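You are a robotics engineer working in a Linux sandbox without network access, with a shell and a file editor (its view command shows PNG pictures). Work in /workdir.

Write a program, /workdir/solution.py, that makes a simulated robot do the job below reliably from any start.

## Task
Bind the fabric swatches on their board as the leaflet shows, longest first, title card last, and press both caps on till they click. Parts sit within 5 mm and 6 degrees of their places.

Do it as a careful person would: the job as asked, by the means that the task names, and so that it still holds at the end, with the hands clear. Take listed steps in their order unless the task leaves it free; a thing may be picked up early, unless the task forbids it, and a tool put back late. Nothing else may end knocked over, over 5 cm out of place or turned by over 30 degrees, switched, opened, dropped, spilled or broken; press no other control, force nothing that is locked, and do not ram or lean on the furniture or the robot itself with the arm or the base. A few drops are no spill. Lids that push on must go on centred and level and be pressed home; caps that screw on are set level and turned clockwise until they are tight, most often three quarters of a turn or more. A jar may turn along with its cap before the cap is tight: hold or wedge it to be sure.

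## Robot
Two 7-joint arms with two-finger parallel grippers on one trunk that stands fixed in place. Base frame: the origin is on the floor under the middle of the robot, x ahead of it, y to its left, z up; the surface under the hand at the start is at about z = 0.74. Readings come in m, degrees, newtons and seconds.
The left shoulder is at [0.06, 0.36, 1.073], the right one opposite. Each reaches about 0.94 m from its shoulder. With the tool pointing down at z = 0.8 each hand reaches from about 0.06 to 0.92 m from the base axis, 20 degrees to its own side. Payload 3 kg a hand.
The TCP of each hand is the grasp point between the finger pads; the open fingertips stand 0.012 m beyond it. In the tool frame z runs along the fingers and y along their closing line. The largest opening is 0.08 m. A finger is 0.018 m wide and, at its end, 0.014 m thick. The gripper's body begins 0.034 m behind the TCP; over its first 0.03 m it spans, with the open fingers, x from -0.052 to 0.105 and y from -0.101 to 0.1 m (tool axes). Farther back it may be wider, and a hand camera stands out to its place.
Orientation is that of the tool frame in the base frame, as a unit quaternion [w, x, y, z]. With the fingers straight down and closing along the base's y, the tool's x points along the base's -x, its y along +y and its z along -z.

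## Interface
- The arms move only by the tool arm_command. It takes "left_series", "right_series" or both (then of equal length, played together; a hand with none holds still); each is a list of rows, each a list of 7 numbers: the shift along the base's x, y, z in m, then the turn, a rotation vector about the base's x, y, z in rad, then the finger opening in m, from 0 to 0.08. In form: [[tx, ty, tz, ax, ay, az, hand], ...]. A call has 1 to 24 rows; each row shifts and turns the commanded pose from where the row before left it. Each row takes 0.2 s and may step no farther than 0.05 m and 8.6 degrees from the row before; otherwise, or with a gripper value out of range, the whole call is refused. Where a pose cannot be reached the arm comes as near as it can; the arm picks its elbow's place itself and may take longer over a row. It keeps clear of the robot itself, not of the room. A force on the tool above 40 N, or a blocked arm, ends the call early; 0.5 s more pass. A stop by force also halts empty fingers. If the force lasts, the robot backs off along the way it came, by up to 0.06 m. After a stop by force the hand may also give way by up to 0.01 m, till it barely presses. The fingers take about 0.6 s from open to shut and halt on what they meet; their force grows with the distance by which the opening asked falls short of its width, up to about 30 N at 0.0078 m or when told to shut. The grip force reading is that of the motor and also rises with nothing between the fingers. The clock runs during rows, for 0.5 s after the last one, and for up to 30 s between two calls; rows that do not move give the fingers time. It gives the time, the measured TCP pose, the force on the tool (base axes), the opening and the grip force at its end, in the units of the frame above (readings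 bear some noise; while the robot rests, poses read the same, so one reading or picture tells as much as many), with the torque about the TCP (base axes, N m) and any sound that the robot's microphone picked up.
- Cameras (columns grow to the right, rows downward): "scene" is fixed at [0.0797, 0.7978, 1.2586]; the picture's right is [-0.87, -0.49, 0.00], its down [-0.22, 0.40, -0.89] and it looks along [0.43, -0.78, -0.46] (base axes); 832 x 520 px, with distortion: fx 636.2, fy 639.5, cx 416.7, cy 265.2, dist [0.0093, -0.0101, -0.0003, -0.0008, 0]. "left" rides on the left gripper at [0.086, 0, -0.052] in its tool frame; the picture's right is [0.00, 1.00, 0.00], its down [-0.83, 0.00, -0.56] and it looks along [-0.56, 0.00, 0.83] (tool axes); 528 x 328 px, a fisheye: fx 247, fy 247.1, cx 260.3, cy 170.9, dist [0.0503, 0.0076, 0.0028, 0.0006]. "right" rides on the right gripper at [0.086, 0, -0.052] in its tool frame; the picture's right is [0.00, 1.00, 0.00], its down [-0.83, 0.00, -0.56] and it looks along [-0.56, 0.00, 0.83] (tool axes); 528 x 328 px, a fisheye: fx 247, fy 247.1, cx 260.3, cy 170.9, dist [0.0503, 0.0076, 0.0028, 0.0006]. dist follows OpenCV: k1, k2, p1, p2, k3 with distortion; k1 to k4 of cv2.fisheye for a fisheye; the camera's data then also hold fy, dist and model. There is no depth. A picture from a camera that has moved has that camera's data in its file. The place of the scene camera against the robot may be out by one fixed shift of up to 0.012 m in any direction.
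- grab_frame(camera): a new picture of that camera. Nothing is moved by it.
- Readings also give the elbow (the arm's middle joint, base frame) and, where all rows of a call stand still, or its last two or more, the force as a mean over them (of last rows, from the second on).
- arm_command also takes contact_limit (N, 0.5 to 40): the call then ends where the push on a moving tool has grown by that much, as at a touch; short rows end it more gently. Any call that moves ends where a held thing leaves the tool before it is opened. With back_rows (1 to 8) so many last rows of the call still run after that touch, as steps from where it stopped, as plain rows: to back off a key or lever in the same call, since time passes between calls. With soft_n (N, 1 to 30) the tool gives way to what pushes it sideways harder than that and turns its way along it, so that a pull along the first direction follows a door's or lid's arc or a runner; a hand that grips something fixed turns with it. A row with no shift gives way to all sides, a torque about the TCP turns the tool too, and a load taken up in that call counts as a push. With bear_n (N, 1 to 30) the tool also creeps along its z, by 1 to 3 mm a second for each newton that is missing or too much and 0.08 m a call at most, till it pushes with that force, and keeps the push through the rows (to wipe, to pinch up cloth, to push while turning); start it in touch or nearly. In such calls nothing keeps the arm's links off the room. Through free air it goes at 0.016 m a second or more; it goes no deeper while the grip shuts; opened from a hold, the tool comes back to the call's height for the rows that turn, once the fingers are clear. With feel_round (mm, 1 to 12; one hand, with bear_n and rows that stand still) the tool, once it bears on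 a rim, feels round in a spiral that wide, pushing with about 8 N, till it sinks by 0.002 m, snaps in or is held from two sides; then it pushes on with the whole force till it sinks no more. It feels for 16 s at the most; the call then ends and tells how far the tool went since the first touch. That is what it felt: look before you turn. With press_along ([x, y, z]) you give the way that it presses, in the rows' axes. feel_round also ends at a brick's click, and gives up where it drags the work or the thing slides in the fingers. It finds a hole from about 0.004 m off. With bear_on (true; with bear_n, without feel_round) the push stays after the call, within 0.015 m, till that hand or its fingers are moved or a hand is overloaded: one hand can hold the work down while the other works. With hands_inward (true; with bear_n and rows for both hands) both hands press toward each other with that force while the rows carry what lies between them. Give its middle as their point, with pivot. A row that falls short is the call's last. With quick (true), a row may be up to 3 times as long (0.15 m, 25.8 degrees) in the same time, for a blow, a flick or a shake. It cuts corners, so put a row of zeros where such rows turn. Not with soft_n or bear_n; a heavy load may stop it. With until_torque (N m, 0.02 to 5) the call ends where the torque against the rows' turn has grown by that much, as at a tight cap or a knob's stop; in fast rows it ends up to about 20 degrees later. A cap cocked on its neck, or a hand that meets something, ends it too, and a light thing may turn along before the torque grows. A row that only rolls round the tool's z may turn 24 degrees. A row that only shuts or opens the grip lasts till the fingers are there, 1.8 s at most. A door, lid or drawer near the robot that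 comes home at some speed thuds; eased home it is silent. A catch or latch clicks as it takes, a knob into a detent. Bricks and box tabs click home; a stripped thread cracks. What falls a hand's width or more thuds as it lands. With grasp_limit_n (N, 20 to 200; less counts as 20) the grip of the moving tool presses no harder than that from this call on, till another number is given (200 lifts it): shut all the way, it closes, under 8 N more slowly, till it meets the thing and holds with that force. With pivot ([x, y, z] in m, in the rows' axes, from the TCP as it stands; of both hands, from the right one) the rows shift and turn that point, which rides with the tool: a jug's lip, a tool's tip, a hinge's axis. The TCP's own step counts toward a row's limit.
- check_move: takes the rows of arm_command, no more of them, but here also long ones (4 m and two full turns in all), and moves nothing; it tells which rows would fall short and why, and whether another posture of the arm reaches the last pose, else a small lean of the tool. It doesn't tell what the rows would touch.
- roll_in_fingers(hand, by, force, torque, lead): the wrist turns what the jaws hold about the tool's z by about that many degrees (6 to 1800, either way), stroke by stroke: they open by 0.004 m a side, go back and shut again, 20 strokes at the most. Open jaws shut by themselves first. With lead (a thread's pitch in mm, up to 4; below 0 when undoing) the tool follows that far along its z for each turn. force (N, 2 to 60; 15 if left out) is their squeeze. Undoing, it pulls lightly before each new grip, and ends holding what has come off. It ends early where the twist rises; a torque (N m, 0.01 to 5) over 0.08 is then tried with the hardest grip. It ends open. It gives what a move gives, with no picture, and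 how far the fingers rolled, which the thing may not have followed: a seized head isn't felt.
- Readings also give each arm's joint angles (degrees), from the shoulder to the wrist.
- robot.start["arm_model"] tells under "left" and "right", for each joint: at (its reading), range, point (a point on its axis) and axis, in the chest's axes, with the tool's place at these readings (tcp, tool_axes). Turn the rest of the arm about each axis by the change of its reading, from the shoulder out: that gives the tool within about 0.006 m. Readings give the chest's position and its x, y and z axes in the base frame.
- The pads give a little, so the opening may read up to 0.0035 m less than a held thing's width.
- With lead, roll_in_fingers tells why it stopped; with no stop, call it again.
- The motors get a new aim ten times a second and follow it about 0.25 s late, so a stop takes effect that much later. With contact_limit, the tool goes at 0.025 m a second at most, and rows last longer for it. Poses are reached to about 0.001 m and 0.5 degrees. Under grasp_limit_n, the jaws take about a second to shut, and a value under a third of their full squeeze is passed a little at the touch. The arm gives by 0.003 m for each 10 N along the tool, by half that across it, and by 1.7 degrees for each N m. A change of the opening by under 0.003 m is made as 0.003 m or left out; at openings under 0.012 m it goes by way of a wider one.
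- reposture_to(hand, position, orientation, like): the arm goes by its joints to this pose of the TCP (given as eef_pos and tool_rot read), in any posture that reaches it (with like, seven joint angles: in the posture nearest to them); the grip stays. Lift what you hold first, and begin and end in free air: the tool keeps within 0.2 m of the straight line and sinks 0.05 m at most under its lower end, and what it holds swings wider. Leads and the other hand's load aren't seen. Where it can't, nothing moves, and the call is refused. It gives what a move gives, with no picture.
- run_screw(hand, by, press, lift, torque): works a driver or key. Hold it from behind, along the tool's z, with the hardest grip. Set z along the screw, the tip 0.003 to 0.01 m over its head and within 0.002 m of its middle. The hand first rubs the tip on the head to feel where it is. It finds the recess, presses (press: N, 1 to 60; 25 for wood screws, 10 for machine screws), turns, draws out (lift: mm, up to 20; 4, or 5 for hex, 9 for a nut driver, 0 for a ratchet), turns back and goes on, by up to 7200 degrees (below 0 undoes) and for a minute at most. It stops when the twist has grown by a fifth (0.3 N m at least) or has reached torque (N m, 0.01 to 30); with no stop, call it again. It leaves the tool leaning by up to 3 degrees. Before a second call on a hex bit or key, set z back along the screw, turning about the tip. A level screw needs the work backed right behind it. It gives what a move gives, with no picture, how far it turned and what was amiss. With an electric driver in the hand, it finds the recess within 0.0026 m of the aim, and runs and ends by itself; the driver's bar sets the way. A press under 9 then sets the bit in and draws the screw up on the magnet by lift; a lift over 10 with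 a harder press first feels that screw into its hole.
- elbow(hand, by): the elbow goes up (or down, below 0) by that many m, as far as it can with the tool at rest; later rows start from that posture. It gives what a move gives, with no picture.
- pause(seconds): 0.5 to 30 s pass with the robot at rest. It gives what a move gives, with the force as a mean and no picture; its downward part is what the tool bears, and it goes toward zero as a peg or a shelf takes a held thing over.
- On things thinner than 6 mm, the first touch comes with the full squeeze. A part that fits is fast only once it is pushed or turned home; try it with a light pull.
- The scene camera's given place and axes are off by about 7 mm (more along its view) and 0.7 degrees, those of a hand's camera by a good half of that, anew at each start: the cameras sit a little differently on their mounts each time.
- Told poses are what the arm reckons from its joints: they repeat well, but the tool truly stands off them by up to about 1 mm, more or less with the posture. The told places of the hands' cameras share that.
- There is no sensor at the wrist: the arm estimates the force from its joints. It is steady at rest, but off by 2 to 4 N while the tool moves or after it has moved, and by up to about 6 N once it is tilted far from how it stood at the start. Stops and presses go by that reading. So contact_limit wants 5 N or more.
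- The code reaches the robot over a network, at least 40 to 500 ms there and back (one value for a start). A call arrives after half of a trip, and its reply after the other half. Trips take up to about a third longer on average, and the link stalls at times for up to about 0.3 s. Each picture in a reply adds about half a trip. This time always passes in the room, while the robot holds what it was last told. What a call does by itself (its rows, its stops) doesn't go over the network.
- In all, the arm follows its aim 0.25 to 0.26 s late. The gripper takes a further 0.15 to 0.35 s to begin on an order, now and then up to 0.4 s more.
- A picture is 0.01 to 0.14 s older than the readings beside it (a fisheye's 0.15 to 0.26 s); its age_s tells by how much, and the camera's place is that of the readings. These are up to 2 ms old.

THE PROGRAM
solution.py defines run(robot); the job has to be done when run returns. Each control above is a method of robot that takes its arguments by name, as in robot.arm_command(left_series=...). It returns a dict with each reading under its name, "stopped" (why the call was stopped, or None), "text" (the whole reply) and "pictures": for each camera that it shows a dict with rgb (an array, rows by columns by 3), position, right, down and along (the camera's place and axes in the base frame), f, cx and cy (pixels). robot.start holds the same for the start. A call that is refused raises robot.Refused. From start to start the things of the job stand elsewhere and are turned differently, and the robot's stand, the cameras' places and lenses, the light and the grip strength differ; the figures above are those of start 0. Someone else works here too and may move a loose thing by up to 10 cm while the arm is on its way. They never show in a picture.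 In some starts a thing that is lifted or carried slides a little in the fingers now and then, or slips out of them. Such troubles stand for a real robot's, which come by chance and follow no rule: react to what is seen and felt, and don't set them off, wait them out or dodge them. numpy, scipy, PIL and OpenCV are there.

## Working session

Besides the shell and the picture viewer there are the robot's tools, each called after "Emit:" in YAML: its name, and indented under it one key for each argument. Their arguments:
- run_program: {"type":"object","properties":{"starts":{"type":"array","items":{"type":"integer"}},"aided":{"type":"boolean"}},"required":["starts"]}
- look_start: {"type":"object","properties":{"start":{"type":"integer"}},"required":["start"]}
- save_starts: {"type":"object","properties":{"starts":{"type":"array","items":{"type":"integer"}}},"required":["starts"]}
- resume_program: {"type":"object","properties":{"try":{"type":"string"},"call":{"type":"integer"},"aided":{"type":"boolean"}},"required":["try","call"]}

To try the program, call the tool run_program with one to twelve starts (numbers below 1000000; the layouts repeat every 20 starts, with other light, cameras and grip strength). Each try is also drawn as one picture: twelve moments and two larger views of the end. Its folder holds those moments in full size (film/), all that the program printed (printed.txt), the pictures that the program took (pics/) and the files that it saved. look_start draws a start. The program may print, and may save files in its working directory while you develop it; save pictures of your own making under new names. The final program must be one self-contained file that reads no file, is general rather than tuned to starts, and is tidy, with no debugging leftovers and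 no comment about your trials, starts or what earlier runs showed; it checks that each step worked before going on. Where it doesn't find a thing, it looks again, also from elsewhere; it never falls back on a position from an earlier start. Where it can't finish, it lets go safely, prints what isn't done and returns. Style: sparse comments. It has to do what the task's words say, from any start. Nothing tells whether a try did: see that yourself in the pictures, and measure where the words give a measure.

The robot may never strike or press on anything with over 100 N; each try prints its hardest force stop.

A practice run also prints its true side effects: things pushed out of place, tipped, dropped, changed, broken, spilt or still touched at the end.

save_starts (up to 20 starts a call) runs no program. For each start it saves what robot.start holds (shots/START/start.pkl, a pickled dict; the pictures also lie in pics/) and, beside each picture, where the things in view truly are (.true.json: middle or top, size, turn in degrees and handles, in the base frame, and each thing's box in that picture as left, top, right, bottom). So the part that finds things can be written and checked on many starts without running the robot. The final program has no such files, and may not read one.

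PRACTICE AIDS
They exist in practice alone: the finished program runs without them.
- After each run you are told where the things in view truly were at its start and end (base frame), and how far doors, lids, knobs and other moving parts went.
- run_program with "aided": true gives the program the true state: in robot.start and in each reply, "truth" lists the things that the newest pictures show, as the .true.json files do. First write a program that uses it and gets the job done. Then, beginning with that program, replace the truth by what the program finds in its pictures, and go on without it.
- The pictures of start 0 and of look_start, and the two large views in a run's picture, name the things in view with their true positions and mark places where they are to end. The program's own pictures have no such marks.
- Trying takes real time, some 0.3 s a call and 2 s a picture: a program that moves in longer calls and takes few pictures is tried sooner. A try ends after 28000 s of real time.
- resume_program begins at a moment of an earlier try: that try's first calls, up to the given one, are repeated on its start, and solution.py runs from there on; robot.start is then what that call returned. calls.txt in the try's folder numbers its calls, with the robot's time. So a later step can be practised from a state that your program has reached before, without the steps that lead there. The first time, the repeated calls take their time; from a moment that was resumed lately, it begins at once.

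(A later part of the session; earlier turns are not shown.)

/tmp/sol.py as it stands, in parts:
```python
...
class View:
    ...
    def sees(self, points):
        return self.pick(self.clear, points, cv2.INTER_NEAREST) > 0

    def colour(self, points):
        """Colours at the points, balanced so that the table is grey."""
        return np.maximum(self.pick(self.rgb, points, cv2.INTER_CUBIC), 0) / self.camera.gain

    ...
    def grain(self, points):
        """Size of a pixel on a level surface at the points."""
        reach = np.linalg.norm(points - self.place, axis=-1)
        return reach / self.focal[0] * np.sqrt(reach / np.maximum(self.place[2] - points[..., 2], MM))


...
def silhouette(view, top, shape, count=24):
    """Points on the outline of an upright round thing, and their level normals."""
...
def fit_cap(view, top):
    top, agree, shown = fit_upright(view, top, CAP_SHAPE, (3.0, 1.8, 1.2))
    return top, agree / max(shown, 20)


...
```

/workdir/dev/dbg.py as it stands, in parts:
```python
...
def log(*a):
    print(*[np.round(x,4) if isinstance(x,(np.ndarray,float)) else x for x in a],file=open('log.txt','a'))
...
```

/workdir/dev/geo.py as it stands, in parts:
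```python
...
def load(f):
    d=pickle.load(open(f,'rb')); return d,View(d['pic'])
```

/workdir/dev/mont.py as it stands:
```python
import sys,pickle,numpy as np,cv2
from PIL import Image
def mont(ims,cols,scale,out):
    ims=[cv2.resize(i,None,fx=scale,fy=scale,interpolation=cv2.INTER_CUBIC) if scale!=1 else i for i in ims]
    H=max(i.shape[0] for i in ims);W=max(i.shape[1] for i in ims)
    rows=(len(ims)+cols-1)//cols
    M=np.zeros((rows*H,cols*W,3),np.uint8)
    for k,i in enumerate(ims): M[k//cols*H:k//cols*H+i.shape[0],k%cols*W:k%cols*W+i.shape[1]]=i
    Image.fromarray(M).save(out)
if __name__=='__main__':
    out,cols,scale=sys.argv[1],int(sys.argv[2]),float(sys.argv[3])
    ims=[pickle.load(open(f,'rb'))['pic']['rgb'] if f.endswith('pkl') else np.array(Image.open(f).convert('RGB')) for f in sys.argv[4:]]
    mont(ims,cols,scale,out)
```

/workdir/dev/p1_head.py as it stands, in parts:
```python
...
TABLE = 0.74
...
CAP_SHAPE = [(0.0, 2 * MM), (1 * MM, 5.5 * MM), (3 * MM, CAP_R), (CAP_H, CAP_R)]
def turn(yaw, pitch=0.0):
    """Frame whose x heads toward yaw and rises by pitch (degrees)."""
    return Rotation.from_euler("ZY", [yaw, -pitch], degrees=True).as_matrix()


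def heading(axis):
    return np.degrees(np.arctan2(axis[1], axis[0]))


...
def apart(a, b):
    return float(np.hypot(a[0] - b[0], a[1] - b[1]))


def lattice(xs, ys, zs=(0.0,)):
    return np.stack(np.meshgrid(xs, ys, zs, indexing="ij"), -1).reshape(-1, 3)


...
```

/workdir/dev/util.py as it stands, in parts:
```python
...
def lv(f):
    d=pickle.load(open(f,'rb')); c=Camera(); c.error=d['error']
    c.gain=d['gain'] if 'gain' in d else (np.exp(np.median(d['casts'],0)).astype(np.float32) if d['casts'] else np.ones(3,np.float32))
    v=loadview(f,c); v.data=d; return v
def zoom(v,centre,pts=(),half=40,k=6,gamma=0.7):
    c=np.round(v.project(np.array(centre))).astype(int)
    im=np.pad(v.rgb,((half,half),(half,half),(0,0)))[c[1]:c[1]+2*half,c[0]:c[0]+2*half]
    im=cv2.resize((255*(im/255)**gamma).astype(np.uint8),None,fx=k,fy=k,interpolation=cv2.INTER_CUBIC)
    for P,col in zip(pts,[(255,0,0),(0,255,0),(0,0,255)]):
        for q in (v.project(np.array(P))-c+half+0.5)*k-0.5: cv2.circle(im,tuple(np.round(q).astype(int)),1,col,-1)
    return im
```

```bash
cd /workdir; grep -v "PARK" runs/015_start4/log.txt | grep -A28 "left the" | cut -c1-170; echo; for s in 015_start0 015_start5 015_start7 016_start10 016_start14; do echo $s; grep -B2 -A2 "'contact_limit': 7}.*stopped" runs/$s/log.txt | grep -v "look\|^--" | sed 's/ T \[[^]]*\]//; s/: the force.*//' | cut -c1-150; done
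```

```text
  play l 4 {} -> [0.6806, 0.4565, 0.8399] hd 5.5 F [-1.5, -1.3, -0.1] T [0.22, 0.0, 0.01] op 0.0476 0.1 t 393.5 stopped in row 4 (left hand): the held thing left the tool
PICK_CARD True
  look v076.pkl
REGARD None
THREAD_CARD False
  play l 4 {} -> [0.6807, 0.4564, 0.8399] hd 5.4 F [-1.3, -1.3, 0.0] T [0.11, 0.11, -0.03] op 0.0717 0.0 t 395.8    [-40, 34, 28, 120, -49, 14, -148]
  play l 29 {} -> [0.6802, 0.4563, 0.8999] hd 180.3 F [1.0, -0.7, -0.2] T [0.1, 0.17, -0.12] op 0.0717 0.0 t 403.1    [-18, 26, 10, 110, -6, 45, -5]
  look v077.pkl
SEEK_CARD None
PLAN_CARD (4, 'left', ('pos', [-56.0, 0.0, 2.0], 'lean 20.0', 'roll -0.0', 'yaw 0.0'), 0.072, [736.7, 462.1, 756.0], 5.2, 0.0)
  play l 28 {} -> [0.6804, 0.456, 0.8296] hd 4.9 F [0.7, -1.7, 0.6] T [0.29, 0.23, 0.15] op 0.0717 0.0 t 410.9    [-42, 36, 29, 119, -52, 14, -146]
  look v078.pkl
  play l 3 {'contact_limit': 9} -> [0.6806, 0.4577, 0.7861] hd 5.1 F [-0.5, -0.1, 1.3] T [-0.05, 0.07, -0.09] op 0.0717 0.1 t 414.2    [-37, 41, 22, 116, -58, 10, -141]
  look v079.pkl
  play l 2 {'contact_limit': 9} -> [0.6815, 0.456, 0.7581] hd 5.5 F [-0.6, -1.2, 0.8] T [0.06, 0.24, 0.09] op 0.0717 0.0 t 416.8    [-33, 45, 18, 114, -60, 8, -138]
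  play l 4 {'grasp_limit_n': 20} -> [0.6815, 0.4561, 0.7582] hd 5.5 F [-0.6, -1.2, 0.8] T [0.05, 0.25, 0.09] op 0.0553 21.6 t 419.3    [-33, 45, 18, 114, -60, 8, -138]
  play l 4 {} -> [0.681, 0.4563, 0.8401] hd 5.5 F [0.5, -1.8, 0.4] T [0.1, 0.11, 0.17] op 0.0553 21.4 t 420.9    [-43, 35, 30, 119, -51, 15, -147]
PICK_CARD True
  look v080.pkl
REGARD ('pos', [-55.5, -0.8, 2.4], 'lean 19.8', 'roll 0.2', 'yaw 0.1')
  play l 15 {} -> [0.5959, 0.0471, 0.8291] hd 3.4 F [-0.5, -1.2, 0.5] T [0.13, 0.12, -0.01] op 0.0553 21.2 t 425.1    [1, 34, 29, 117, -64, 27, -96]
  look v081.pkl
REGARD ('pos', [-55.7, -0.4, 2.3], 'lean 20.0', 'roll -0.0', 'yaw 0.1')
  board ([683.8, 53.7, 802.0], 3.2, 32.2, 0.7)
  play l 3 {} -> [0.6282, 0.0505, 0.8158] hd 3.1 F [0.0, -1.1, 0.5] T [-0.06, 0.21, -0.06] op 0.0553 20.8 t 426.8    [1, 39, 28, 111, -64, 28, -100]
  play l 1 {} -> [0.6281, 0.0503, 0.8122] hd 2.9 F [-0.2, -0.7, 1.2] T [0.05, 0.1, 0.18] op 0.0553 20.6 t 427.7    [2, 40, 27, 111, -64, 28, -100]
  look v082.pkl
REGARD ('pos', [-55.5, -0.8, 2.4], 'lean 19.6', 'roll 0.1', 'yaw 0.1')
  play l 6 {'contact_limit': 7} -> [0.6285, 0.0502, 0.7875] hd 3.1 F [0.2, -1.0, 0.0] T [0.06, 0.16, -0.04] op 0.0553 21.2 t 430.0    [3, 43, 25, 109, -67, 26, -97]

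015_start0
REGARD_CAP [-0.6, -0.8, 1.5]
  play l 5 {'contact_limit': 7} -> [0.3972, -0.1167, 0.815] hd -50.1 F [2.5, 0.6, 0.5] op 0.0158 24.0 t 398.8 stopped in row 5 (left hand)
  play l 6 {} -> [0.3735, -0.1036, 0.8347] hd -50.1 F [2.9, -0.8, 0.9] op 0.0158 23.9 t 400.6    [26, 26, 28, 127, -28, 27, -154]
REGARD_CAP [-0.5, -0.5, 1.5]
  play l 5 {'contact_limit': 7} -> [0.3976, -0.1167, 0.8148] hd -50.1 F [2.7, 0.4, 0.6] op 0.0158 23.5 t 407.4 stopped in row 4 (left hand)
  play l 6 {} -> [0.3733, -0.1048, 0.8348] hd -50.1 F [2.0, 0.3, 0.7] op 0.0158 23.6 t 409.3    [25, 27, 29, 127, -29, 27, -154]
REGARD_CAP [-0.3, -0.8, 1.5]
  play l 5 {'contact_limit': 7} -> [0.3953, -0.1145, 0.813] hd -50.1 F [2.3, -1.2, 0.3] op 0.0158 24.1 t 418.7 stopped in row 5 (left hand)
  play l 6 {} -> [0.3739, -0.1042, 0.8352] hd -50.1 F [3.2, -1.7, 0.6] op 0.0158 24.3 t 420.6    [24, 27, 30, 127, -29, 27, -153]
REGARD_CAP [-0.3, -0.7, 1.5]
  play l 5 {'contact_limit': 7} -> [0.3991, -0.1192, 0.8149] hd -50.0 F [3.0, -1.5, 0.3] op 0.0158 23.5 t 434.2 stopped in row 4 (left hand)
  play l 7 {} -> [0.3776, -0.1002, 0.8349] hd -59.7 F [3.2, -1.4, 1.5] op 0.0158 23.5 t 436.2    [21, 28, 32, 127, -30, 27, -163]
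015_start5
REGARD_CAP [-0.2, 0.1, 2.3]
  play r 5 {'contact_limit': 7} -> [0.7268, 0.0294, 0.815] hd 40.2 F [-0.8, -0.9, 0.2] op 0.0156 24.7 t 301.6 stopped in row 5 (right hand)
  play r 7 {} -> [0.6979, -0.0112, 0.8347] hd 40.2 F [0.1, -1.9, -1.0] op 0.0156 25.0 t 303.6    [6, 50, 27, 86, -28, 46, -177]
REGARD_CAP [-0.9, 0.0, 2.3]
  play r 5 {'contact_limit': 7} -> [0.7276, 0.0298, 0.8154] hd 39.8 F [-2.2, -0.5, 1.3] op 0.0156 25.2 t 307.7 stopped in row 5 (right hand)
  play r 7 {} -> [0.6979, -0.0106, 0.834] hd 39.7 F [-1.0, -0.9, -2.4] op 0.0156 25.1 t 309.7    [6, 50, 28, 86, -28, 46, -176]
015_start7
REGARD ('pos', [-34.4, -0.2, 1.9], 'lean 17.4', 'roll -0.6', 'yaw -0.1')
  play r 3 {'contact_limit': 7} -> [0.6563, 0.0679, 0.8073] hd -4.3 F [-1.9, 0.7, 0.3] op 0.0555 18.7 t 305.4 stopped in row 3 (right hand)
REGARD ('pos', [-34.1, -0.0, 1.9], 'lean 14.7', 'roll -0.9', 'yaw -0.0')
REGARD_CAP [-0.8, 1.1, -4.1]
  play r 5 {'contact_limit': 7} -> [0.7014, 0.0824, 0.822] hd 40.0 F [-0.7, 0.8, -0.1] op 0.0156 24.1 t 358.3 stopped in row 4 (right hand)
  play r 7 {} -> [0.6704, 0.0423, 0.8355] hd 40.1 F [-0.8, -0.8, -0.3] op 0.0156 25.0 t 360.4    [25, 47, 10, 86, -10, 43, -182]
REGARD_CAP [-0.8, 0.8, -4.1]
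  play r 5 {'contact_limit': 7} -> [0.7019, 0.0823, 0.822] hd 40.1 F [-0.9, -1.7, 0.3] op 0.0156 25.0 t 370.7 stopped in row 5 (right hand)
  play r 7 {} -> [0.6718, 0.0424, 0.835] hd 40.1 F [-1.5, -1.8, -0.7] op 0.0156 25.1 t 372.7    [24, 47, 11, 85, -11, 44, -181]
REGARD_CAP [-0.5, 1.1, 2.4]
  play r 5 {'contact_limit': 7} -> [0.6984, 0.0488, 0.8137] hd 50.1 F [-1.2, 1.2, -1.3] op 0.0162 25.4 t 411.5 stopped in row 5 (right hand)
  play r 6 {} -> [0.6746, 0.0382, 0.8354] hd 50.0 F [-1.8, 0.7, 0.2] op 0.0162 25.5 t 413.4    [20, 48, 16, 85, -15, 44, -190]
REGARD_CAP [-0.8, 1.1, 2.4]
  play r 5 {'contact_limit': 7} -> [0.7003, 0.0509, 0.8151] hd 50.0 F [-0.8, 0.7, 1.5] op 0.0162 25.7 t 430.2 stopped in row 5 (right hand)
  play r 6 {} -> [0.676, 0.0388, 0.835] hd 50.1 F [-2.4, -1.0, -0.7] op 0.0162 25.7 t 432.1    [20, 48, 16, 84, -14, 44, -190]
016_start10
REGARD_CAP [-2.7, -1.0, 1.5]
  play r 5 {'contact_limit': 7} -> [0.7593, -0.0289, 0.8148] hd 29.9 F [-1.7, -0.9, 0.5] op 0.0162 20.6 t 619.0 stopped in row 5 (right hand)
  play r 7 {} -> [0.725, -0.0639, 0.835] hd 29.9 F [1.5, -0.1, 0.3] op 0.0162 20.1 t 621.4    [-2, 52, 33, 85, -35, 48, -168]
REGARD_CAP [-2.6, -1.2, 1.5]
  play r 5 {'contact_limit': 7} -> [0.7611, -0.028, 0.815] hd 29.9 F [0.8, -1.5, -1.1] op 0.0162 20.7 t 635.6 stopped in row 5 (right hand)
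  play r 7 {} -> [0.7249, -0.0646, 0.8349] hd 29.9 F [0.9, -1.7, -0.4] op 0.0162 20.5 t 638.0    [-2, 52, 33, 85, -34, 48, -168]
REGARD_CAP [-0.7, 0.3, 3.0]
  play r 5 {'contact_limit': 7} -> [0.7566, -0.063, 0.8144] hd -59.9 F [1.9, 0.5, -1.5] op 0.0158 20.5 t 678.6 stopped in row 4 (right hand)
  play r 7 {} -> [0.7395, -0.0138, 0.835] hd -60.1 F [0.6, -0.7, -0.7] op 0.0158 20.2 t 680.9    [16, 57, 18, 67, -23, 59, -81]
REGARD_CAP [-0.7, -0.1, 3.0]
  play r 5 {'contact_limit': 7} -> [0.7579, -0.0635, 0.8146] hd -60.1 F [1.6, -0.8, -0.1] op 0.0158 20.3 t 688.2 stopped in row 5 (right hand)
  play r 7 {} -> [0.74, -0.0139, 0.8347] hd -60.1 F [-0.3, -2.0, -0.2] op 0.0158 20.5 t 690.6    [17, 58, 18, 67, -23, 59, -81]
016_start14
REGARD_CAP [-0.4, -1.4, 2.1]
  play l 5 {'contact_limit': 7} -> [0.6526, 0.0392, 0.8151] hd -29.8 F [-0.7, 0.1, 0.6] op 0.0163 21.1 t 349.0 stopped in row 5 (left hand)
  play l 6 {} -> [0.6229, 0.0423, 0.8346] hd -29.8 F [0.1, -0.2, 1.5] op 0.0163 20.5 t 351.0    [38, 34, -8, 109, 8, 33, -186]
REGARD_CAP [-1.1, -1.7, 2.1]
  play l 5 {'contact_limit': 7} -> [0.6534, 0.0382, 0.8148] hd -29.8 F [-0.9, 0.5, 2.2] op 0.0163 19.8 t 358.5 stopped in row 5 (left hand)
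  play l 6 {} -> [0.6232, 0.042, 0.8353] hd -29.8 F [1.0, -0.9, 0.9] op 0.0163 21.2 t 360.5    [38, 34, -8, 109, 8, 33, -186]
```

```bash
cd /workdir; cat > /tmp/a.py <<'E'
import sys,re; sys.path.insert(0,'/workdir/dev')
from util import *
np.set_printoptions(precision=1,suppress=True,floatmode='fixed')
for r in sorted(glob.glob('runs/01[56]_start*')):
    L=open(r+'/log.txt').read().split('\n')
    for i,l in enumerate(L):
        if "'contact_limit': 7}" in l and L[i-1].startswith('REGARD_CAP ['):
            v=lv(r+'/'+L[i-2].split()[-1]); held=np.array(eval(L[i-1][11:]))/1000
            hd=heading(v.axes[:,1])+90; T=turn(hd)
            top=v.tcp+T@held
            cap=min([t for t in v.truth if t['name']=='brass cap'],key=lambda t:apart(t['centre'],top))
            b=[x for x in L[:i] if x.startswith('  board (')][-1]; b=eval(b[8:])
            B=np.array(b[0])/1000; tips=[B+s*0.016*turn(b[1])[:,1] for s in (1,-1)]; tip=min(tips,key=lambda t:apart(t,top))
            tb=[t for t in v.truth if t['name']=='swatch board'][0]
            ty=turn(tb['yaw']+90); tt=min([np.array(tb['centre'])+ty@[0.0675,s*0.016,0] for s in (1,-1)],key=lambda t:apart(t,top))
            lean=np.degrees(np.arccos(-v.axes[2,2]))
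            print(r[9:],v.data['cam'][0],'lean%2.0f'%lean,'MISS' if 'stopped' in l else 'ok  ','aim',((top-tip)@T*1000)[:2],'caperr',(top-[0,0,0.008]-cap['centre'])@T*1000,cap['tilt'],'posterr',((tip-tt)@T*1000)[:2],'true',((cap['centre']-tt)@T*1000)[:2],b[2])
E
python3 /tmp/a.py
```

```text
start0 l lean 5 ok   aim [-0.0 -0.7] caperr [ 0.5 -0.7 -0.5] 0 posterr [1.2 0.0] true [ 0.8 -0.0] 32.5
start0 l lean 5 MISS aim [ 0.2 -0.4] caperr [-1.1 -0.4 -1.9] 0 posterr [2.0 0.2] true [3.3 0.2] 31.7
start0 l lean 5 MISS aim [0.9 0.4] caperr [-0.5 -0.0 -1.7] 0 posterr [ 2.0 -0.2] true [3.3 0.2] 32.1
start0 l lean 5 MISS aim [-0.5 -0.7] caperr [-1.0 -0.6 -1.2] 0 posterr [1.5 0.1] true [1.9 0.0] 32.1
start0 l lean 5 MISS aim [4.1 0.0] caperr [-0.9  0.0 -1.0] 0 posterr [1.2 0.4] true [6.1 0.4] 31.3
start0 l lean 5 ok   aim [-3.4 -0.6] caperr [-1.5 -0.4 -1.0] 0 posterr [1.6 0.7] true [-0.4  0.5] 31.7
start2 l lean 5 ok   aim [-0.3 -0.3] caperr [-1.1 -0.4 -0.8] 0 posterr [1.0 0.5] true [1.9 0.6] 32.1
start2 r lean 5 ok   aim [-0.7  0.4] caperr [-1.3  0.1 -0.7] 1 posterr [ 0.3 -0.1] true [0.9 0.2] 31.4
start3 l lean 5 ok   aim [ 0.2 -0.2] caperr [-0.2  0.2  0.2] 2 posterr [-0.5 -0.7] true [-0.1 -1.1] 32.0
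start3 r lean 5 ok   aim [ 0.5 -0.1] caperr [ 0.3 -0.0  0.1] 0 posterr [ 0.9 -0.3] true [ 1.2 -0.4] 31.1
start4 r lean 5 ok   aim [-0.1 -0.4] caperr [ 0.1 -0.2  0.5] 2 posterr [0.9 0.2] true [0.6 0.1] 31.8
start4 r lean 5 ok   aim [-0.2  0.6] caperr [-0.7  0.8  0.0] 0 posterr [0.5 0.5] true [0.9 0.2] 31.4
start5 r lean 5 MISS aim [ 0.7 -0.4] caperr [-0.3  0.9  0.0] 1 posterr [0.2 0.4] true [ 1.1 -1.0] 32.1
start5 r lean 5 MISS aim [ 1.5 -0.1] caperr [-1.3  0.2 -0.4] 1 posterr [0.4 0.2] true [ 3.2 -0.1] 32.2
start5 r lean 5 ok   aim [-1.4 -0.0] caperr [-1.3  0.4  0.1] 1 posterr [0.5 0.1] true [ 0.4 -0.3] 32.1
start5 l lean 5 ok   aim [-0.7  0.6] caperr [-1.8 -0.0 -0.9] 1 posterr [ 1.2 -0.2] true [2.3 0.4] 32.2
start6 r lean 5 MISS aim [ 1.1 -0.2] caperr [-1.5  0.8  0.0] 0 posterr [-0.8  0.6] true [ 1.8 -0.4] 31.8
start6 r lean 5 MISS aim [1.6 0.4] caperr [-1.8  0.7 -0.8] 0 posterr [-0.8  0.5] true [2.7 0.1] 31.9
start6 r lean 5 ok   aim [-1.3  0.0] caperr [-2.6  0.7 -1.1] 0 posterr [-0.9  0.7] true [ 0.5 -0.0] 31.9
start6 l lean 5 ok   aim [-0.4  0.2] caperr [-2.1  0.5 -0.1] 2 posterr [0.6 1.2] true [2.3 0.9] 32.2
start7 r lean 5 MISS aim [ 0.6 -0.0] caperr [-1.5  1.3  0.1] 3 posterr [-0.3  0.6] true [ 1.7 -0.7] 32.1
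start7 r lean 5 MISS aim [ 1.6 -0.0] caperr [-1.5  0.2  0.2] 2 posterr [-0.7  0.2] true [2.3 0.1] 32.1
start7 r lean 5 ok   aim [-1.8  0.1] caperr [-1.3  0.3 -0.4] 1 posterr [-0.7  0.7] true [-1.2  0.5] 31.9
start7 r lean 5 MISS aim [-0.1 -0.2] caperr [-1.7  0.7 -0.2] 0 posterr [-0.2  1.5] true [1.4 0.6] 32.4
start7 r lean 5 MISS aim [ 1.2 -0.2] caperr [-1.7  0.8 -0.2] 0 posterr [0.6 0.8] true [ 3.5 -0.2] 32.3
start7 r lean 5 ok   aim [-1.3  0.1] caperr [-1.5  0.5  0.2] 0 posterr [-0.1  1.1] true [0.0 0.8] 32.2
start8 l lean 5 ok   aim [-0.3 -0.9] caperr [-1.8  0.7 -0.2] 0 posterr [0.4 0.9] true [ 2.0 -0.7] 32.1
start8 r lean14 ok   aim [-0.0 -0.3] caperr [ 0.0  0.2 -0.4] 1 posterr [ 0.4 -0.0] true [ 0.3 -0.4] 32.2
start1 r lean 5 ok   aim [0.6 0.4] caperr [-0.5 -0.0 -0.3] 0 posterr [-0.7 -0.7] true [ 0.4 -0.3] 32.1
start10 r lean 5 MISS aim [0.4 0.2] caperr [-2.6 -0.7 -1.0] 0 posterr [-0.1  0.3] true [2.9 1.2] 32.2
start10 r lean 5 MISS aim [ 1.2 -0.2] caperr [-2.7 -1.0 -1.7] 0 posterr [-0.1 -0.0] true [3.8 0.7] 32.2
start10 r lean 5 ok   aim [-1.4 -0.2] caperr [-2.7 -1.1 -1.6] 0 posterr [ 0.3 -0.0] true [1.6 0.9] 32.0
start10 r lean 5 MISS aim [0.5 0.2] caperr [-1.2 -0.2 -0.7] 0 posterr [ 1.3 -1.0] true [ 3.0 -0.6] 31.4
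start10 r lean 5 MISS aim [1.9 0.2] caperr [-0.9  0.3  0.0] 0 posterr [ 1.0 -1.0] true [ 3.8 -1.1] 31.3
start10 r lean 5 ok   aim [-2.1 -0.2] caperr [-1.4  0.2 -0.3] 0 posterr [ 1.0 -0.9] true [ 0.3 -1.4] 31.3
start11 l lean 5 ok   aim [-0.5 -0.0] caperr [-1.5  0.0  0.1] 0 posterr [-0.7 -0.2] true [ 0.3 -0.3] 31.9
start11 l lean 5 MISS aim [0.5 0.1] caperr [-1.1  0.2 -0.5] 0 posterr [ 0.2 -0.4] true [ 1.7 -0.4] 31.3
start11 l lean 5 MISS aim [ 0.9 -0.3] caperr [-1.8 -0.0 -0.5] 2 posterr [ 0.4 -0.5] true [ 3.1 -0.8] 31.2
start11 l lean 5 ok   aim [-1.6 -0.1] caperr [-1.8 -0.5  0.1] 6 posterr [ 0.1 -0.4] true [ 0.3 -0.0] 31.2
start13 l lean 5 ok   aim [ 0.3 -0.0] caperr [-2.5 -0.8  0.4] 0 posterr [-1.4 -1.2] true [ 1.4 -0.4] 31.8
start13 r lean 5 ok   aim [-0.3 -0.0] caperr [-3.3  0.6  0.1] 1 posterr [-1.9  0.2] true [ 1.1 -0.4] 31.0
start14 l lean 5 MISS aim [-0.1  0.2] caperr [-2.2 -1.1 -0.3] 0 posterr [-0.2 -1.4] true [ 1.8 -0.1] 32.0
start14 l lean 5 MISS aim [ 1.4 -0.2] caperr [-2.2 -1.3 -1.0] 5 posterr [-0.5 -1.6] true [ 3.2 -0.5] 32.1
start14 l lean 5 ok   aim [-1.3 -0.2] caperr [-2.1 -1.7 -0.3] 7 posterr [-0.3 -1.2] true [0.4 0.3] 31.8
start14 r lean 5 ok   aim [-0.7 -0.6] caperr [-2.1 -0.6 -0.1] 0 posterr [-0.1 -0.5] true [ 1.3 -0.5] 31.5
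start17 r lean 5 MISS aim [0.0 0.2] caperr [-2.3  0.1 -0.9] 0 posterr [-0.5  0.5] true [1.8 0.6] 31.8
start17 r lean 5 MISS aim [ 2.0 -0.2] caperr [-1.5 -0.1 -0.4] 0 posterr [-0.3  0.5] true [3.2 0.5] 31.8
start17 r lean 5 ok   aim [-0.7 -0.3] caperr [-1.3 -0.3  0.1] 0 posterr [ 0.4 -0.0] true [ 1.0 -0.0] 31.8
start17 l lean14 ok   aim [-0.3  0.7] caperr [-1.7 -0.1 -0.1] 0 posterr [-1.2 -0.3] true [0.2 0.6] 31.1
start18 r lean 5 MISS aim [-0.3  0.4] caperr [-3.9  0.0 -0.7] 1 posterr [-1.6  0.2] true [2.0 0.6] 32.4
start18 r lean 5 MISS aim [1.3 0.4] caperr [-3.5 -0.2 -0.3] 1 posterr [-2.0  0.3] true [2.9 0.9] 32.4
start18 r lean 5 ok   aim [-1.6  0.4] caperr [-2.9  0.2 -0.6] 1 posterr [-1.2 -0.3] true [ 0.1 -0.1] 32.5
start18 r lean 5 ok   aim [-0.9  0.4] caperr [-1.8 -0.5 -0.4] 0 posterr [-1.4 -0.1] true [-0.5  0.8] 31.2
start19 l lean23 ok   aim [ 0.0 -0.3] caperr [-0.3 -1.8 -0.2] 1 posterr [-0.1 -1.0] true [0.2 0.5] 32.2
start19 l lean 5 ok   aim [-0.4 -0.4] caperr [-0.6 -1.7 -0.5] 0 posterr [ 0.2 -1.5] true [ 0.4 -0.1] 32.1
```

```bash
cd /workdir; cat > /tmp/a.py <<'E'
import sys,re; sys.path.insert(0,'/workdir/dev')
from util import *
np.set_printoptions(precision=1,suppress=True,floatmode='fixed')
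ims=[];E=[]
for r in sorted(glob.glob('runs/01[56]_start*')):
    L=open(r+'/log.txt').read().split('\n')
    for i,l in enumerate(L):
        if l.startswith('PICK_CAP ['):
            fs=[x.split()[-1] for x in L[:i] if x.startswith('  look')][-3:]+[x.split()[-1] for x in L[i:] if x.startswith('  look')][:2]
            out=[]
            for k,f in enumerate(fs):
                v=lv(r+'/'+f); T=turn(heading(v.axes[:,1])+90)
                cap=min([t for t in v.truth if t['name']=='brass cap'],key=lambda t:apart(t['centre'],v.tcp)); c=np.array(cap['centre'])+[0,0,0.008]
                top,sh=fit_cap(v,c); out.append(((top-c)@T*1000)[0])
                if r.endswith(('start10','start13','start3')) and k>0 and len(ims)<24:
                    ims.append(zoom(v,c-[0,0,0.008],[silhouette(v,top,CAP_SHAPE)[0],silhouette(v,c,CAP_SHAPE)[0]],half=40,k=5))
            E.append(out); print(r[9:],np.array(out),cap['size'] if len(E)==1 else '')
E=np.array(E); print(np.median(E,0),np.median(E-E[:,:1],0),np.std(E-E[:,:1],0))
mont(ims[:16],4,1,'/tmp/m.png')
E
python3 /tmp/a.py | tail -n 12
```

```text
start13 [-1.3 -2.0 -2.5 -2.4 -3.0] 
start13 [-0.6 -0.4 -1.0 -3.5 -3.5] 
start14 [-0.3 -1.1 -2.4 -0.5 -1.7] 
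start14 [-0.7 -1.5 -2.2 -1.6 -0.6] 
start16 [0.4 0.0 0.1 0.3 0.2] 
start17 [ 0.0 -0.7 -1.8 -1.0 -1.2] 
start17 [-0.2 -0.7 -0.9 -2.0 -1.6] 
start18 [-0.6 -1.6 -2.6 -2.7 -3.0] 
start18 [-1.1 -2.1 -3.2 -1.6 -1.3] 
start19 [ 0.7  0.2 -0.2  0.1 -0.1] 
start19 [ 1.2  0.5 -0.3 -0.8 -0.5] 
[ 0.0 -0.4 -1.1 -0.9 -0.6] [ 0.0 -0.5 -1.3 -1.0 -1.1] [0.0 0.3 0.6 0.7 0.8]
```

View /tmp/m.png

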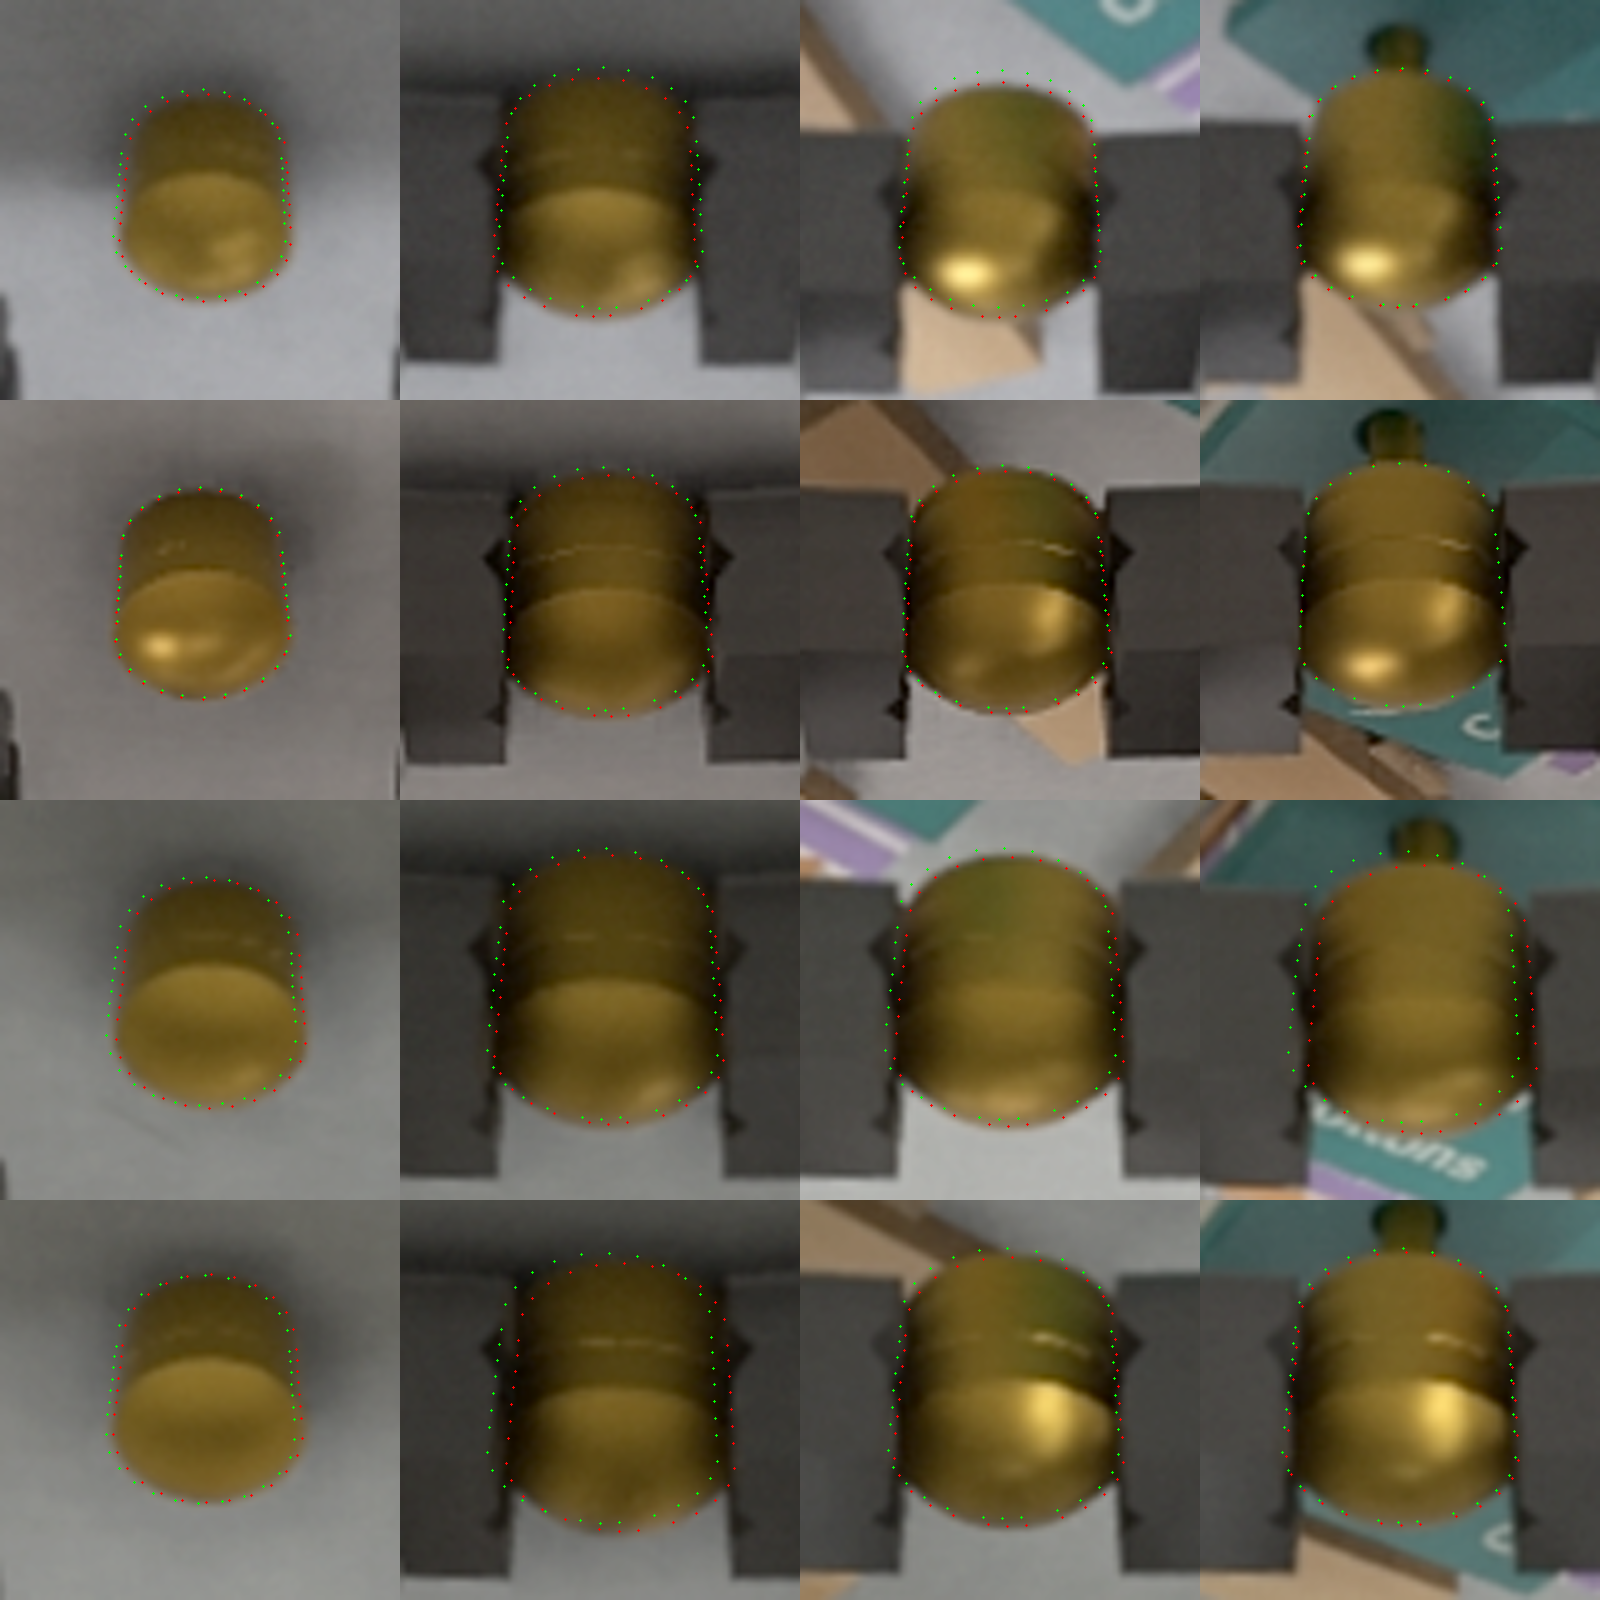

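```bash
cd /workdir; grep -h "out of reach" runs/016_start9/log.txt runs/016_start10/log.txt | sed 's/ T \[[^]]*\]//' | cut -c1-330; grep -h "PLAN_CA" runs/016_start9/log.txt | cut -c1-150; for s in 9 16; do python3 -c "
import json;print([(t['name'],t['centre'],t['size'],t['yaw']) for c in ('scene','left','right') for t in json.load(open('shots/$s/pics/000_%s.true.json'%c))['things'] if 'leaf' in t['name']][:1])"; done
cat > /tmp/a.py <<'E'
import sys,re; sys.path.insert(0,'/workdir/dev')
from util import *
ims=[]
def before(r,key,n):
    L=open('runs/'+r+'/log.txt').read().split('\n'); out=[]
    for i,l in enumerate(L):
        if l.startswith(key) and i>60: out.append([x.split()[-1] for x in L[:i] if x.startswith('  look')][-1])
    return [r+'/'+out[k] for k in n]
fs=before('016_start1','  board None',[1])+before('016_start1','PICK_CAP None',[0])+before('015_start7','  board None',[0,2])+before('015_start6','  board None',[1])+before('016_start10','  board None',[0])+before('015_start4','SEEK_CARD',[0,1])+before('016_start15','PLAN_CARD None',[0])
print(fs)
mont([lv('runs/'+f).rgb.astype(np.uint8) for f in fs],3,1.15,'/tmp/m.png')
E
python3 /tmp/a.py;  grep -v "PARK" runs/015_start4/log.txt | sed -n 50,66p | cut -c1-150
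```

```text
  play r 3 {} -> [0.7445, 0.0168, 0.8316] hd 5.7 F [2.0, 1.7, 1.6] op 0.0555 18.1 t 325.1   ['right hand out of reach, approached as far as the arm can: row 2 (row 2: the arm is stretched; short by 0.009 m and 2.0 degrees)'] [25, 78, 20, 26, -26, 84, -150]
  play r 2 {} -> [0.7433, 0.0177, 0.8336] hd 3.8 F [2.9, -1.1, 1.0] op 0.0555 18.1 t 329.6   ['right hand out of reach, approached as far as the arm can: row 1 (row 1: the arm is stretched; short by 0.012 m and 1.0 degrees)'] [26, 78, 16, 26, -22, 84, -149]
  play l 28 {} -> [0.7371, -0.0432, 0.8395] hd 69.6 F [0.2, -0.7, 0.3] op 0.0558 19.6 t 203.9   ['left hand out of reach, approached as far as the arm can: row 12 (row 12: the arm is stretched; short by 0.004 m and 3.0 degrees)'] [35, 80, 3, 23, -23, 84, -71]
  play l 23 {} -> [0.7724, 0.1043, 0.8658] hd 128.4 F [-0.7, -2.0, 0.5] op 0.0554 18.6 t 214.5   ['left hand out of reach, approached as far as the arm can: row 14 (row 14: the arm is stretched; short by 0.016 m and 4.0 degrees)'] [24, 73, -8, 29, 0, 91, -30]
PLAN_CARD (0, 'right', ('pos', [-35.0, 0.0, 2.0], 'lean 20.0', 'roll -0.0', 'yaw 0.0'), 0.072, [741.5, -167.0, 756.0], 0.8, 0.0)
PLAN_CARD (1, 'left', ('pos', [-35.0, 0.0, 2.0], 'lean 20.0', 'roll -0.0', 'yaw 0.0'), 0.072, [733.7, 344.7, 756.0], 16.3, 0.0)
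PLAN_CARD (2, 'left', ('pos', [-35.0, 0.0, 2.0], 'lean 20.0', 'roll -0.0', 'yaw 0.0'), 0.072, [775.6, 173.4, 756.0], 16.5, 0.0)
PLAN_CARD (3, 'right', ('pos', [-66.0, 0.0, 2.0], 'lean 20.0', 'roll -0.0', 'yaw 0.0'), 0.072, [721.3, -342.3, 756.0], 1.0, 0.0)
PLAN_CARD (4, 'left', ('pos', [-56.0, 0.0, 2.0], 'lean 20.0', 'roll -0.0', 'yaw 0.0'), 0.072, [687.5, 422.2, 756.0], 16.2, 0.0)
PLAN_CARD (5, 'right', ('pos', [-49.0, 0.0, 2.0], 'lean 20.0', 'roll -0.0', 'yaw 0.0'), 0.072, [702.8, -80.3, 756.0], 0.6, 0.0)
PLAN_CARD (6, 'left', ('pos', [-42.0, 0.0, 2.0], 'lean 20.0', 'roll -0.0', 'yaw 0.0'), 0.072, [722.4, 249.8, 756.0], 16.2, 0.0)
PLAN_CARD (7, 'right', ('pos', [-35.0, 0.0, 2.0], 'lean 20.0', 'roll -0.0', 'yaw 0.0'), 0.072, [690.9, -255.2, 756.0], 0.9, 0.0)
PLAN_CAP None
[]
[]
['016_start1/v078.pkl', '016_start1/v103.pkl', '015_start7/v089.pkl', '015_start7/v096.pkl', '015_start6/v087.pkl', '016_start10/v038.pkl', '015_start4/v032.pkl', '015_start4/v035.pkl', '016_start15/v038.pkl']
  board None
  board None
PLAN_CARD (0, 'right', ('pos', [-35.0, 0.0, 2.0], 'lean 20.0', 'roll -0.0', 'yaw 0.0'), 0.072, [793.5, -126.6, 756.0], -0.5, 0.0)
  play r 8 {} -> [0.7582, -0.1261, 0.8297] hd -0.6 F [-0.4, -0.3, 1.3] T [-0.03, 0.09, 0.08] op 0.0721 0.0 t 63.3    [-3, 48, 25, 93, -49, 30, -128]
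  look v016.pkl
  play r 3 {'contact_limit': 9} -> [0.758, -0.1266, 0.7864] hd -0.4 F [0.6, -0.7, 2.2] T [0.16, 0.11, 0.24] op 0.0721 0.1 t 66.6    [-1, 53, 22, 91, -
  look v017.pkl
  play r 2 {'contact_limit': 9} -> [0.7588, -0.1267, 0.7579] hd -0.4 F [-1.0, 1.5, 3.9] T [-0.35, 0.02, 0.03] op 0.0721 0.1 t 69.1    [0, 56, 20, 89, 
  play r 4 {'grasp_limit_n': 20} -> [0.7587, -0.1268, 0.7578] hd -0.4 F [-1.0, 1.5, 4.0] T [-0.35, 0.03, 0.03] op 0.0553 20.3 t 71.6    [0, 56, 20, 89
  play r 4 {} -> [0.7591, -0.1264, 0.8401] hd -0.4 F [0.4, 1.3, 2.3] T [-0.1, 0.09, -0.12] op 0.0553 20.9 t 73.2    [-3, 47, 25, 94, -48, 30, -129]
PICK_CARD True
  look v018.pkl
REGARD ('pos', [-34.8, 0.1, 1.5], 'lean 20.3', 'roll 0.3', 'yaw 0.1')
  play r 10 {} -> [0.6162, 0.0489, 0.8286] hd 3.6 F [-0.3, -1.2, 2.2] T [-0.01, -0.06, 0.13] op 0.0553 21.0 t 76.3    [13, 42, 25, 103, -57, 31, -106]
  look v019.pkl
REGARD ('pos', [-34.8, 0.5, 1.8], 'lean 20.4', 'roll 0.1', 'yaw 0.1')
  board ([683.9, 52.3, 802.0], 3.5, 31.9, 0.8)
```

View /tmp/m.png

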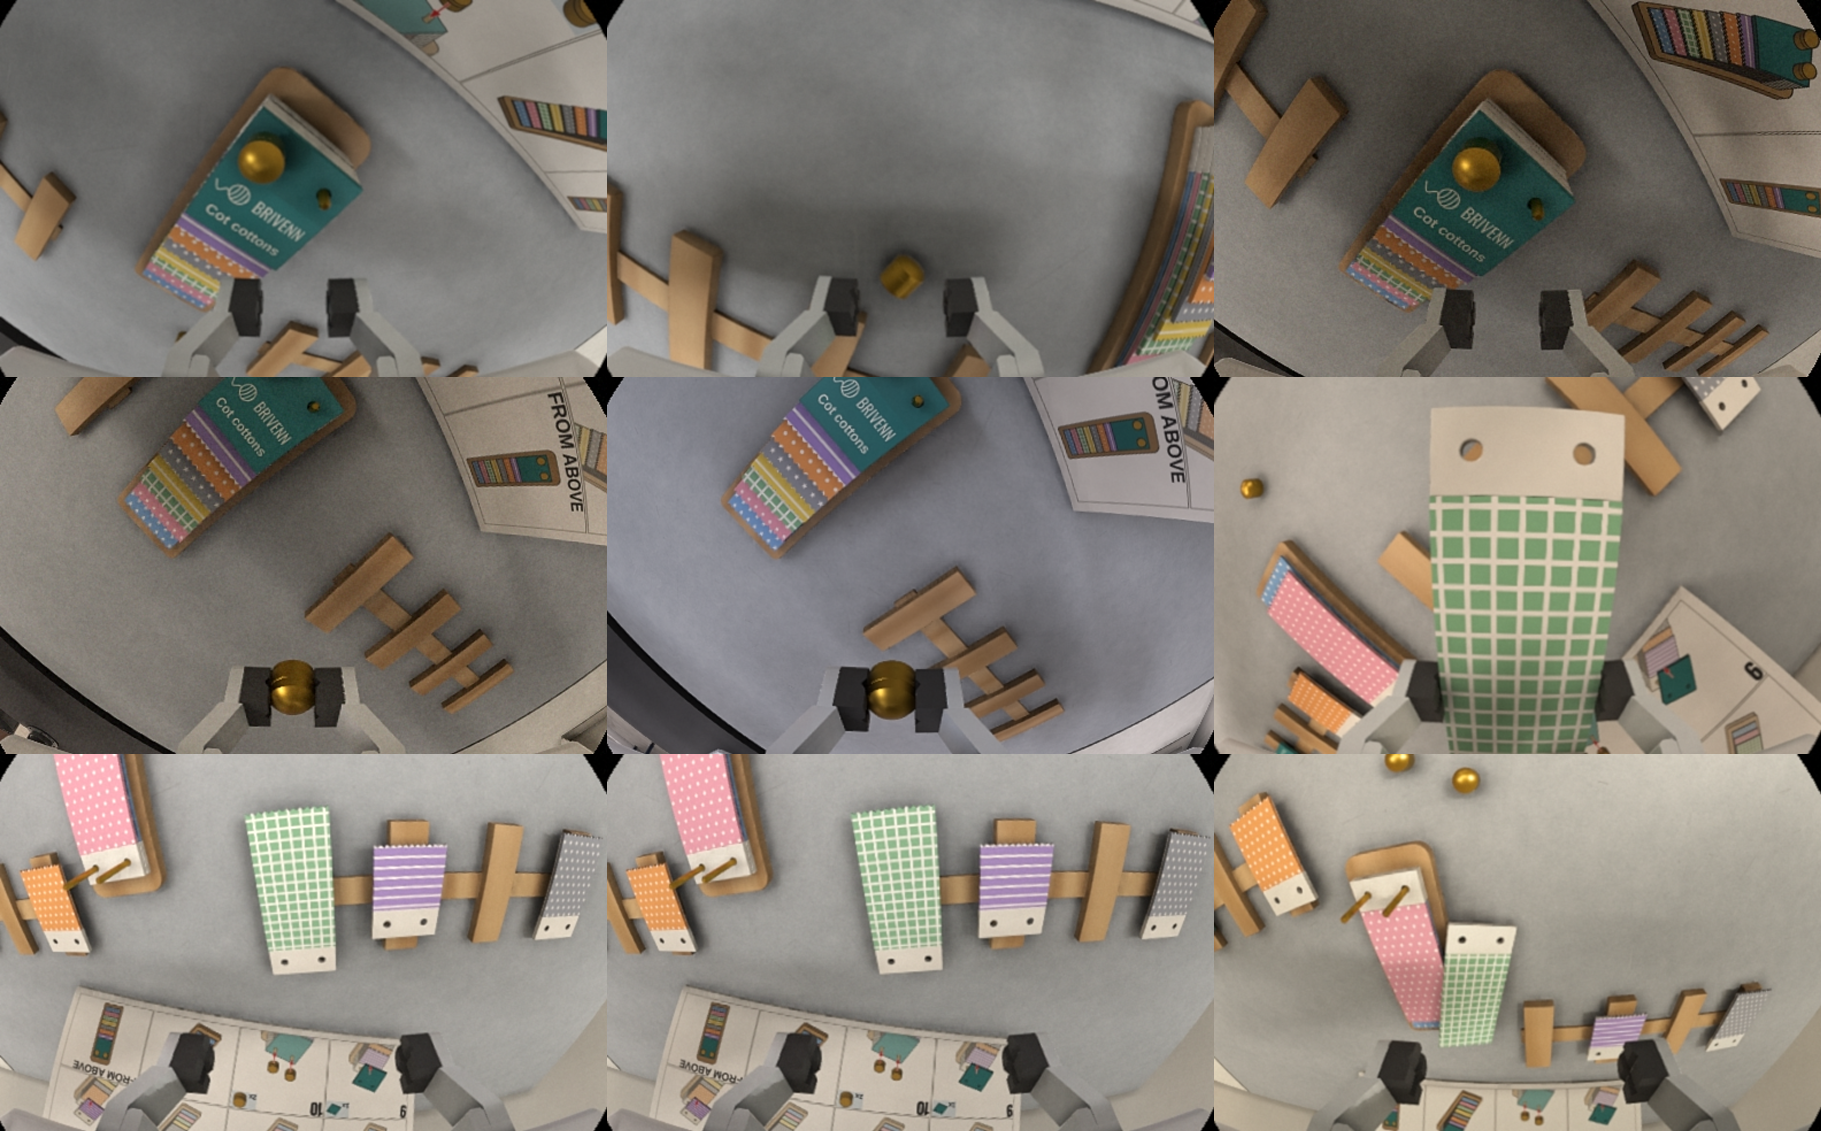

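```bash
cd /workdir; cat > /tmp/a.py <<'E'
import sys,re; sys.path.insert(0,'/workdir/dev')
from util import *
for r in sorted(glob.glob('runs/01[456]_start*')):
    last={}; ev=[]
    for f in sorted(glob.glob(r+'/v*.pkl')):
        d=pickle.load(open(f,'rb')); tcp=np.array(d[d['cam']+'_eef_pos'])
        caps=[]
        for t in d['truth'] or []:
            if t['name'] in('fabric swatch','title card','swatch board','swatch leaflet'):
                k=(t['name'],round(t['size'][1],3)); c=np.array(t['centre'])
                if k in last and apart(c,last[k])>0.008 and abs(c[2]-last[k][2])<0.012 and c[2]<0.775 or (k in last and 'leaf' in k[0] and apart(c,last[k])>0.005): ev.append((f[-8:-4],k,last[k].tolist(),c.tolist(),t['tilt']))
                last[k]=c
            if t['name']=='brass cap' and t['centre'][2]<0.752:
                c=np.array(t['centre']); S=last.setdefault('caps',[])
                if all(apart(c,s)>0.006 for s in S):
                    S.append(c)
                    if len(S)>2: ev.append((f[-8:-4],'cap',c.tolist(),t['tilt']))
    if ev: print(r[5:],*ev,sep='\n    ')
ims=[]
for r in ['016_start19','016_start9','015_start0','016_start12']:
    g=lattice(np.arange(1.05,0.25,-0.002),np.arange(0.7,-0.6,-0.002),[TABLE]).reshape(400,650,3); acc=[]
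    for f in sorted(glob.glob(f'runs/{r}/v*.pkl'))[:16]:
        v=lv(f); 
        if v.tcp[2]<0.9: continue
        c=v.colour(g); s=v.sees(g)&(v.grain(g)<0.003); c=c/np.median(c[s&(v.grain(g)<0.0012)][:,1])*110; c[~s]=np.nan; acc.append(c)
    ims.append(np.nan_to_num(np.nanmedian(acc,0)).clip(0,255).astype(np.uint8))
mont(ims,2,1.3,'/tmp/m.png')
E
python3 /tmp/a.py 2>&1 | grep -v Warn | cut -c1-170
```

```text
  ims.append(np.nan_to_num(np.nanmedian(acc,0)).clip(0,255).astype(np.uint8))
016_start1
    ('v099', 'cap', [0.655, 0.156, 0.75], 2)
    ('v100', 'cap', [0.653, 0.177, 0.748], 90)
016_start10
    ('v032', ('fabric swatch', 0.138), [0.737, 0.064, 0.753], [0.763, 0.062, 0.753], 0)
```

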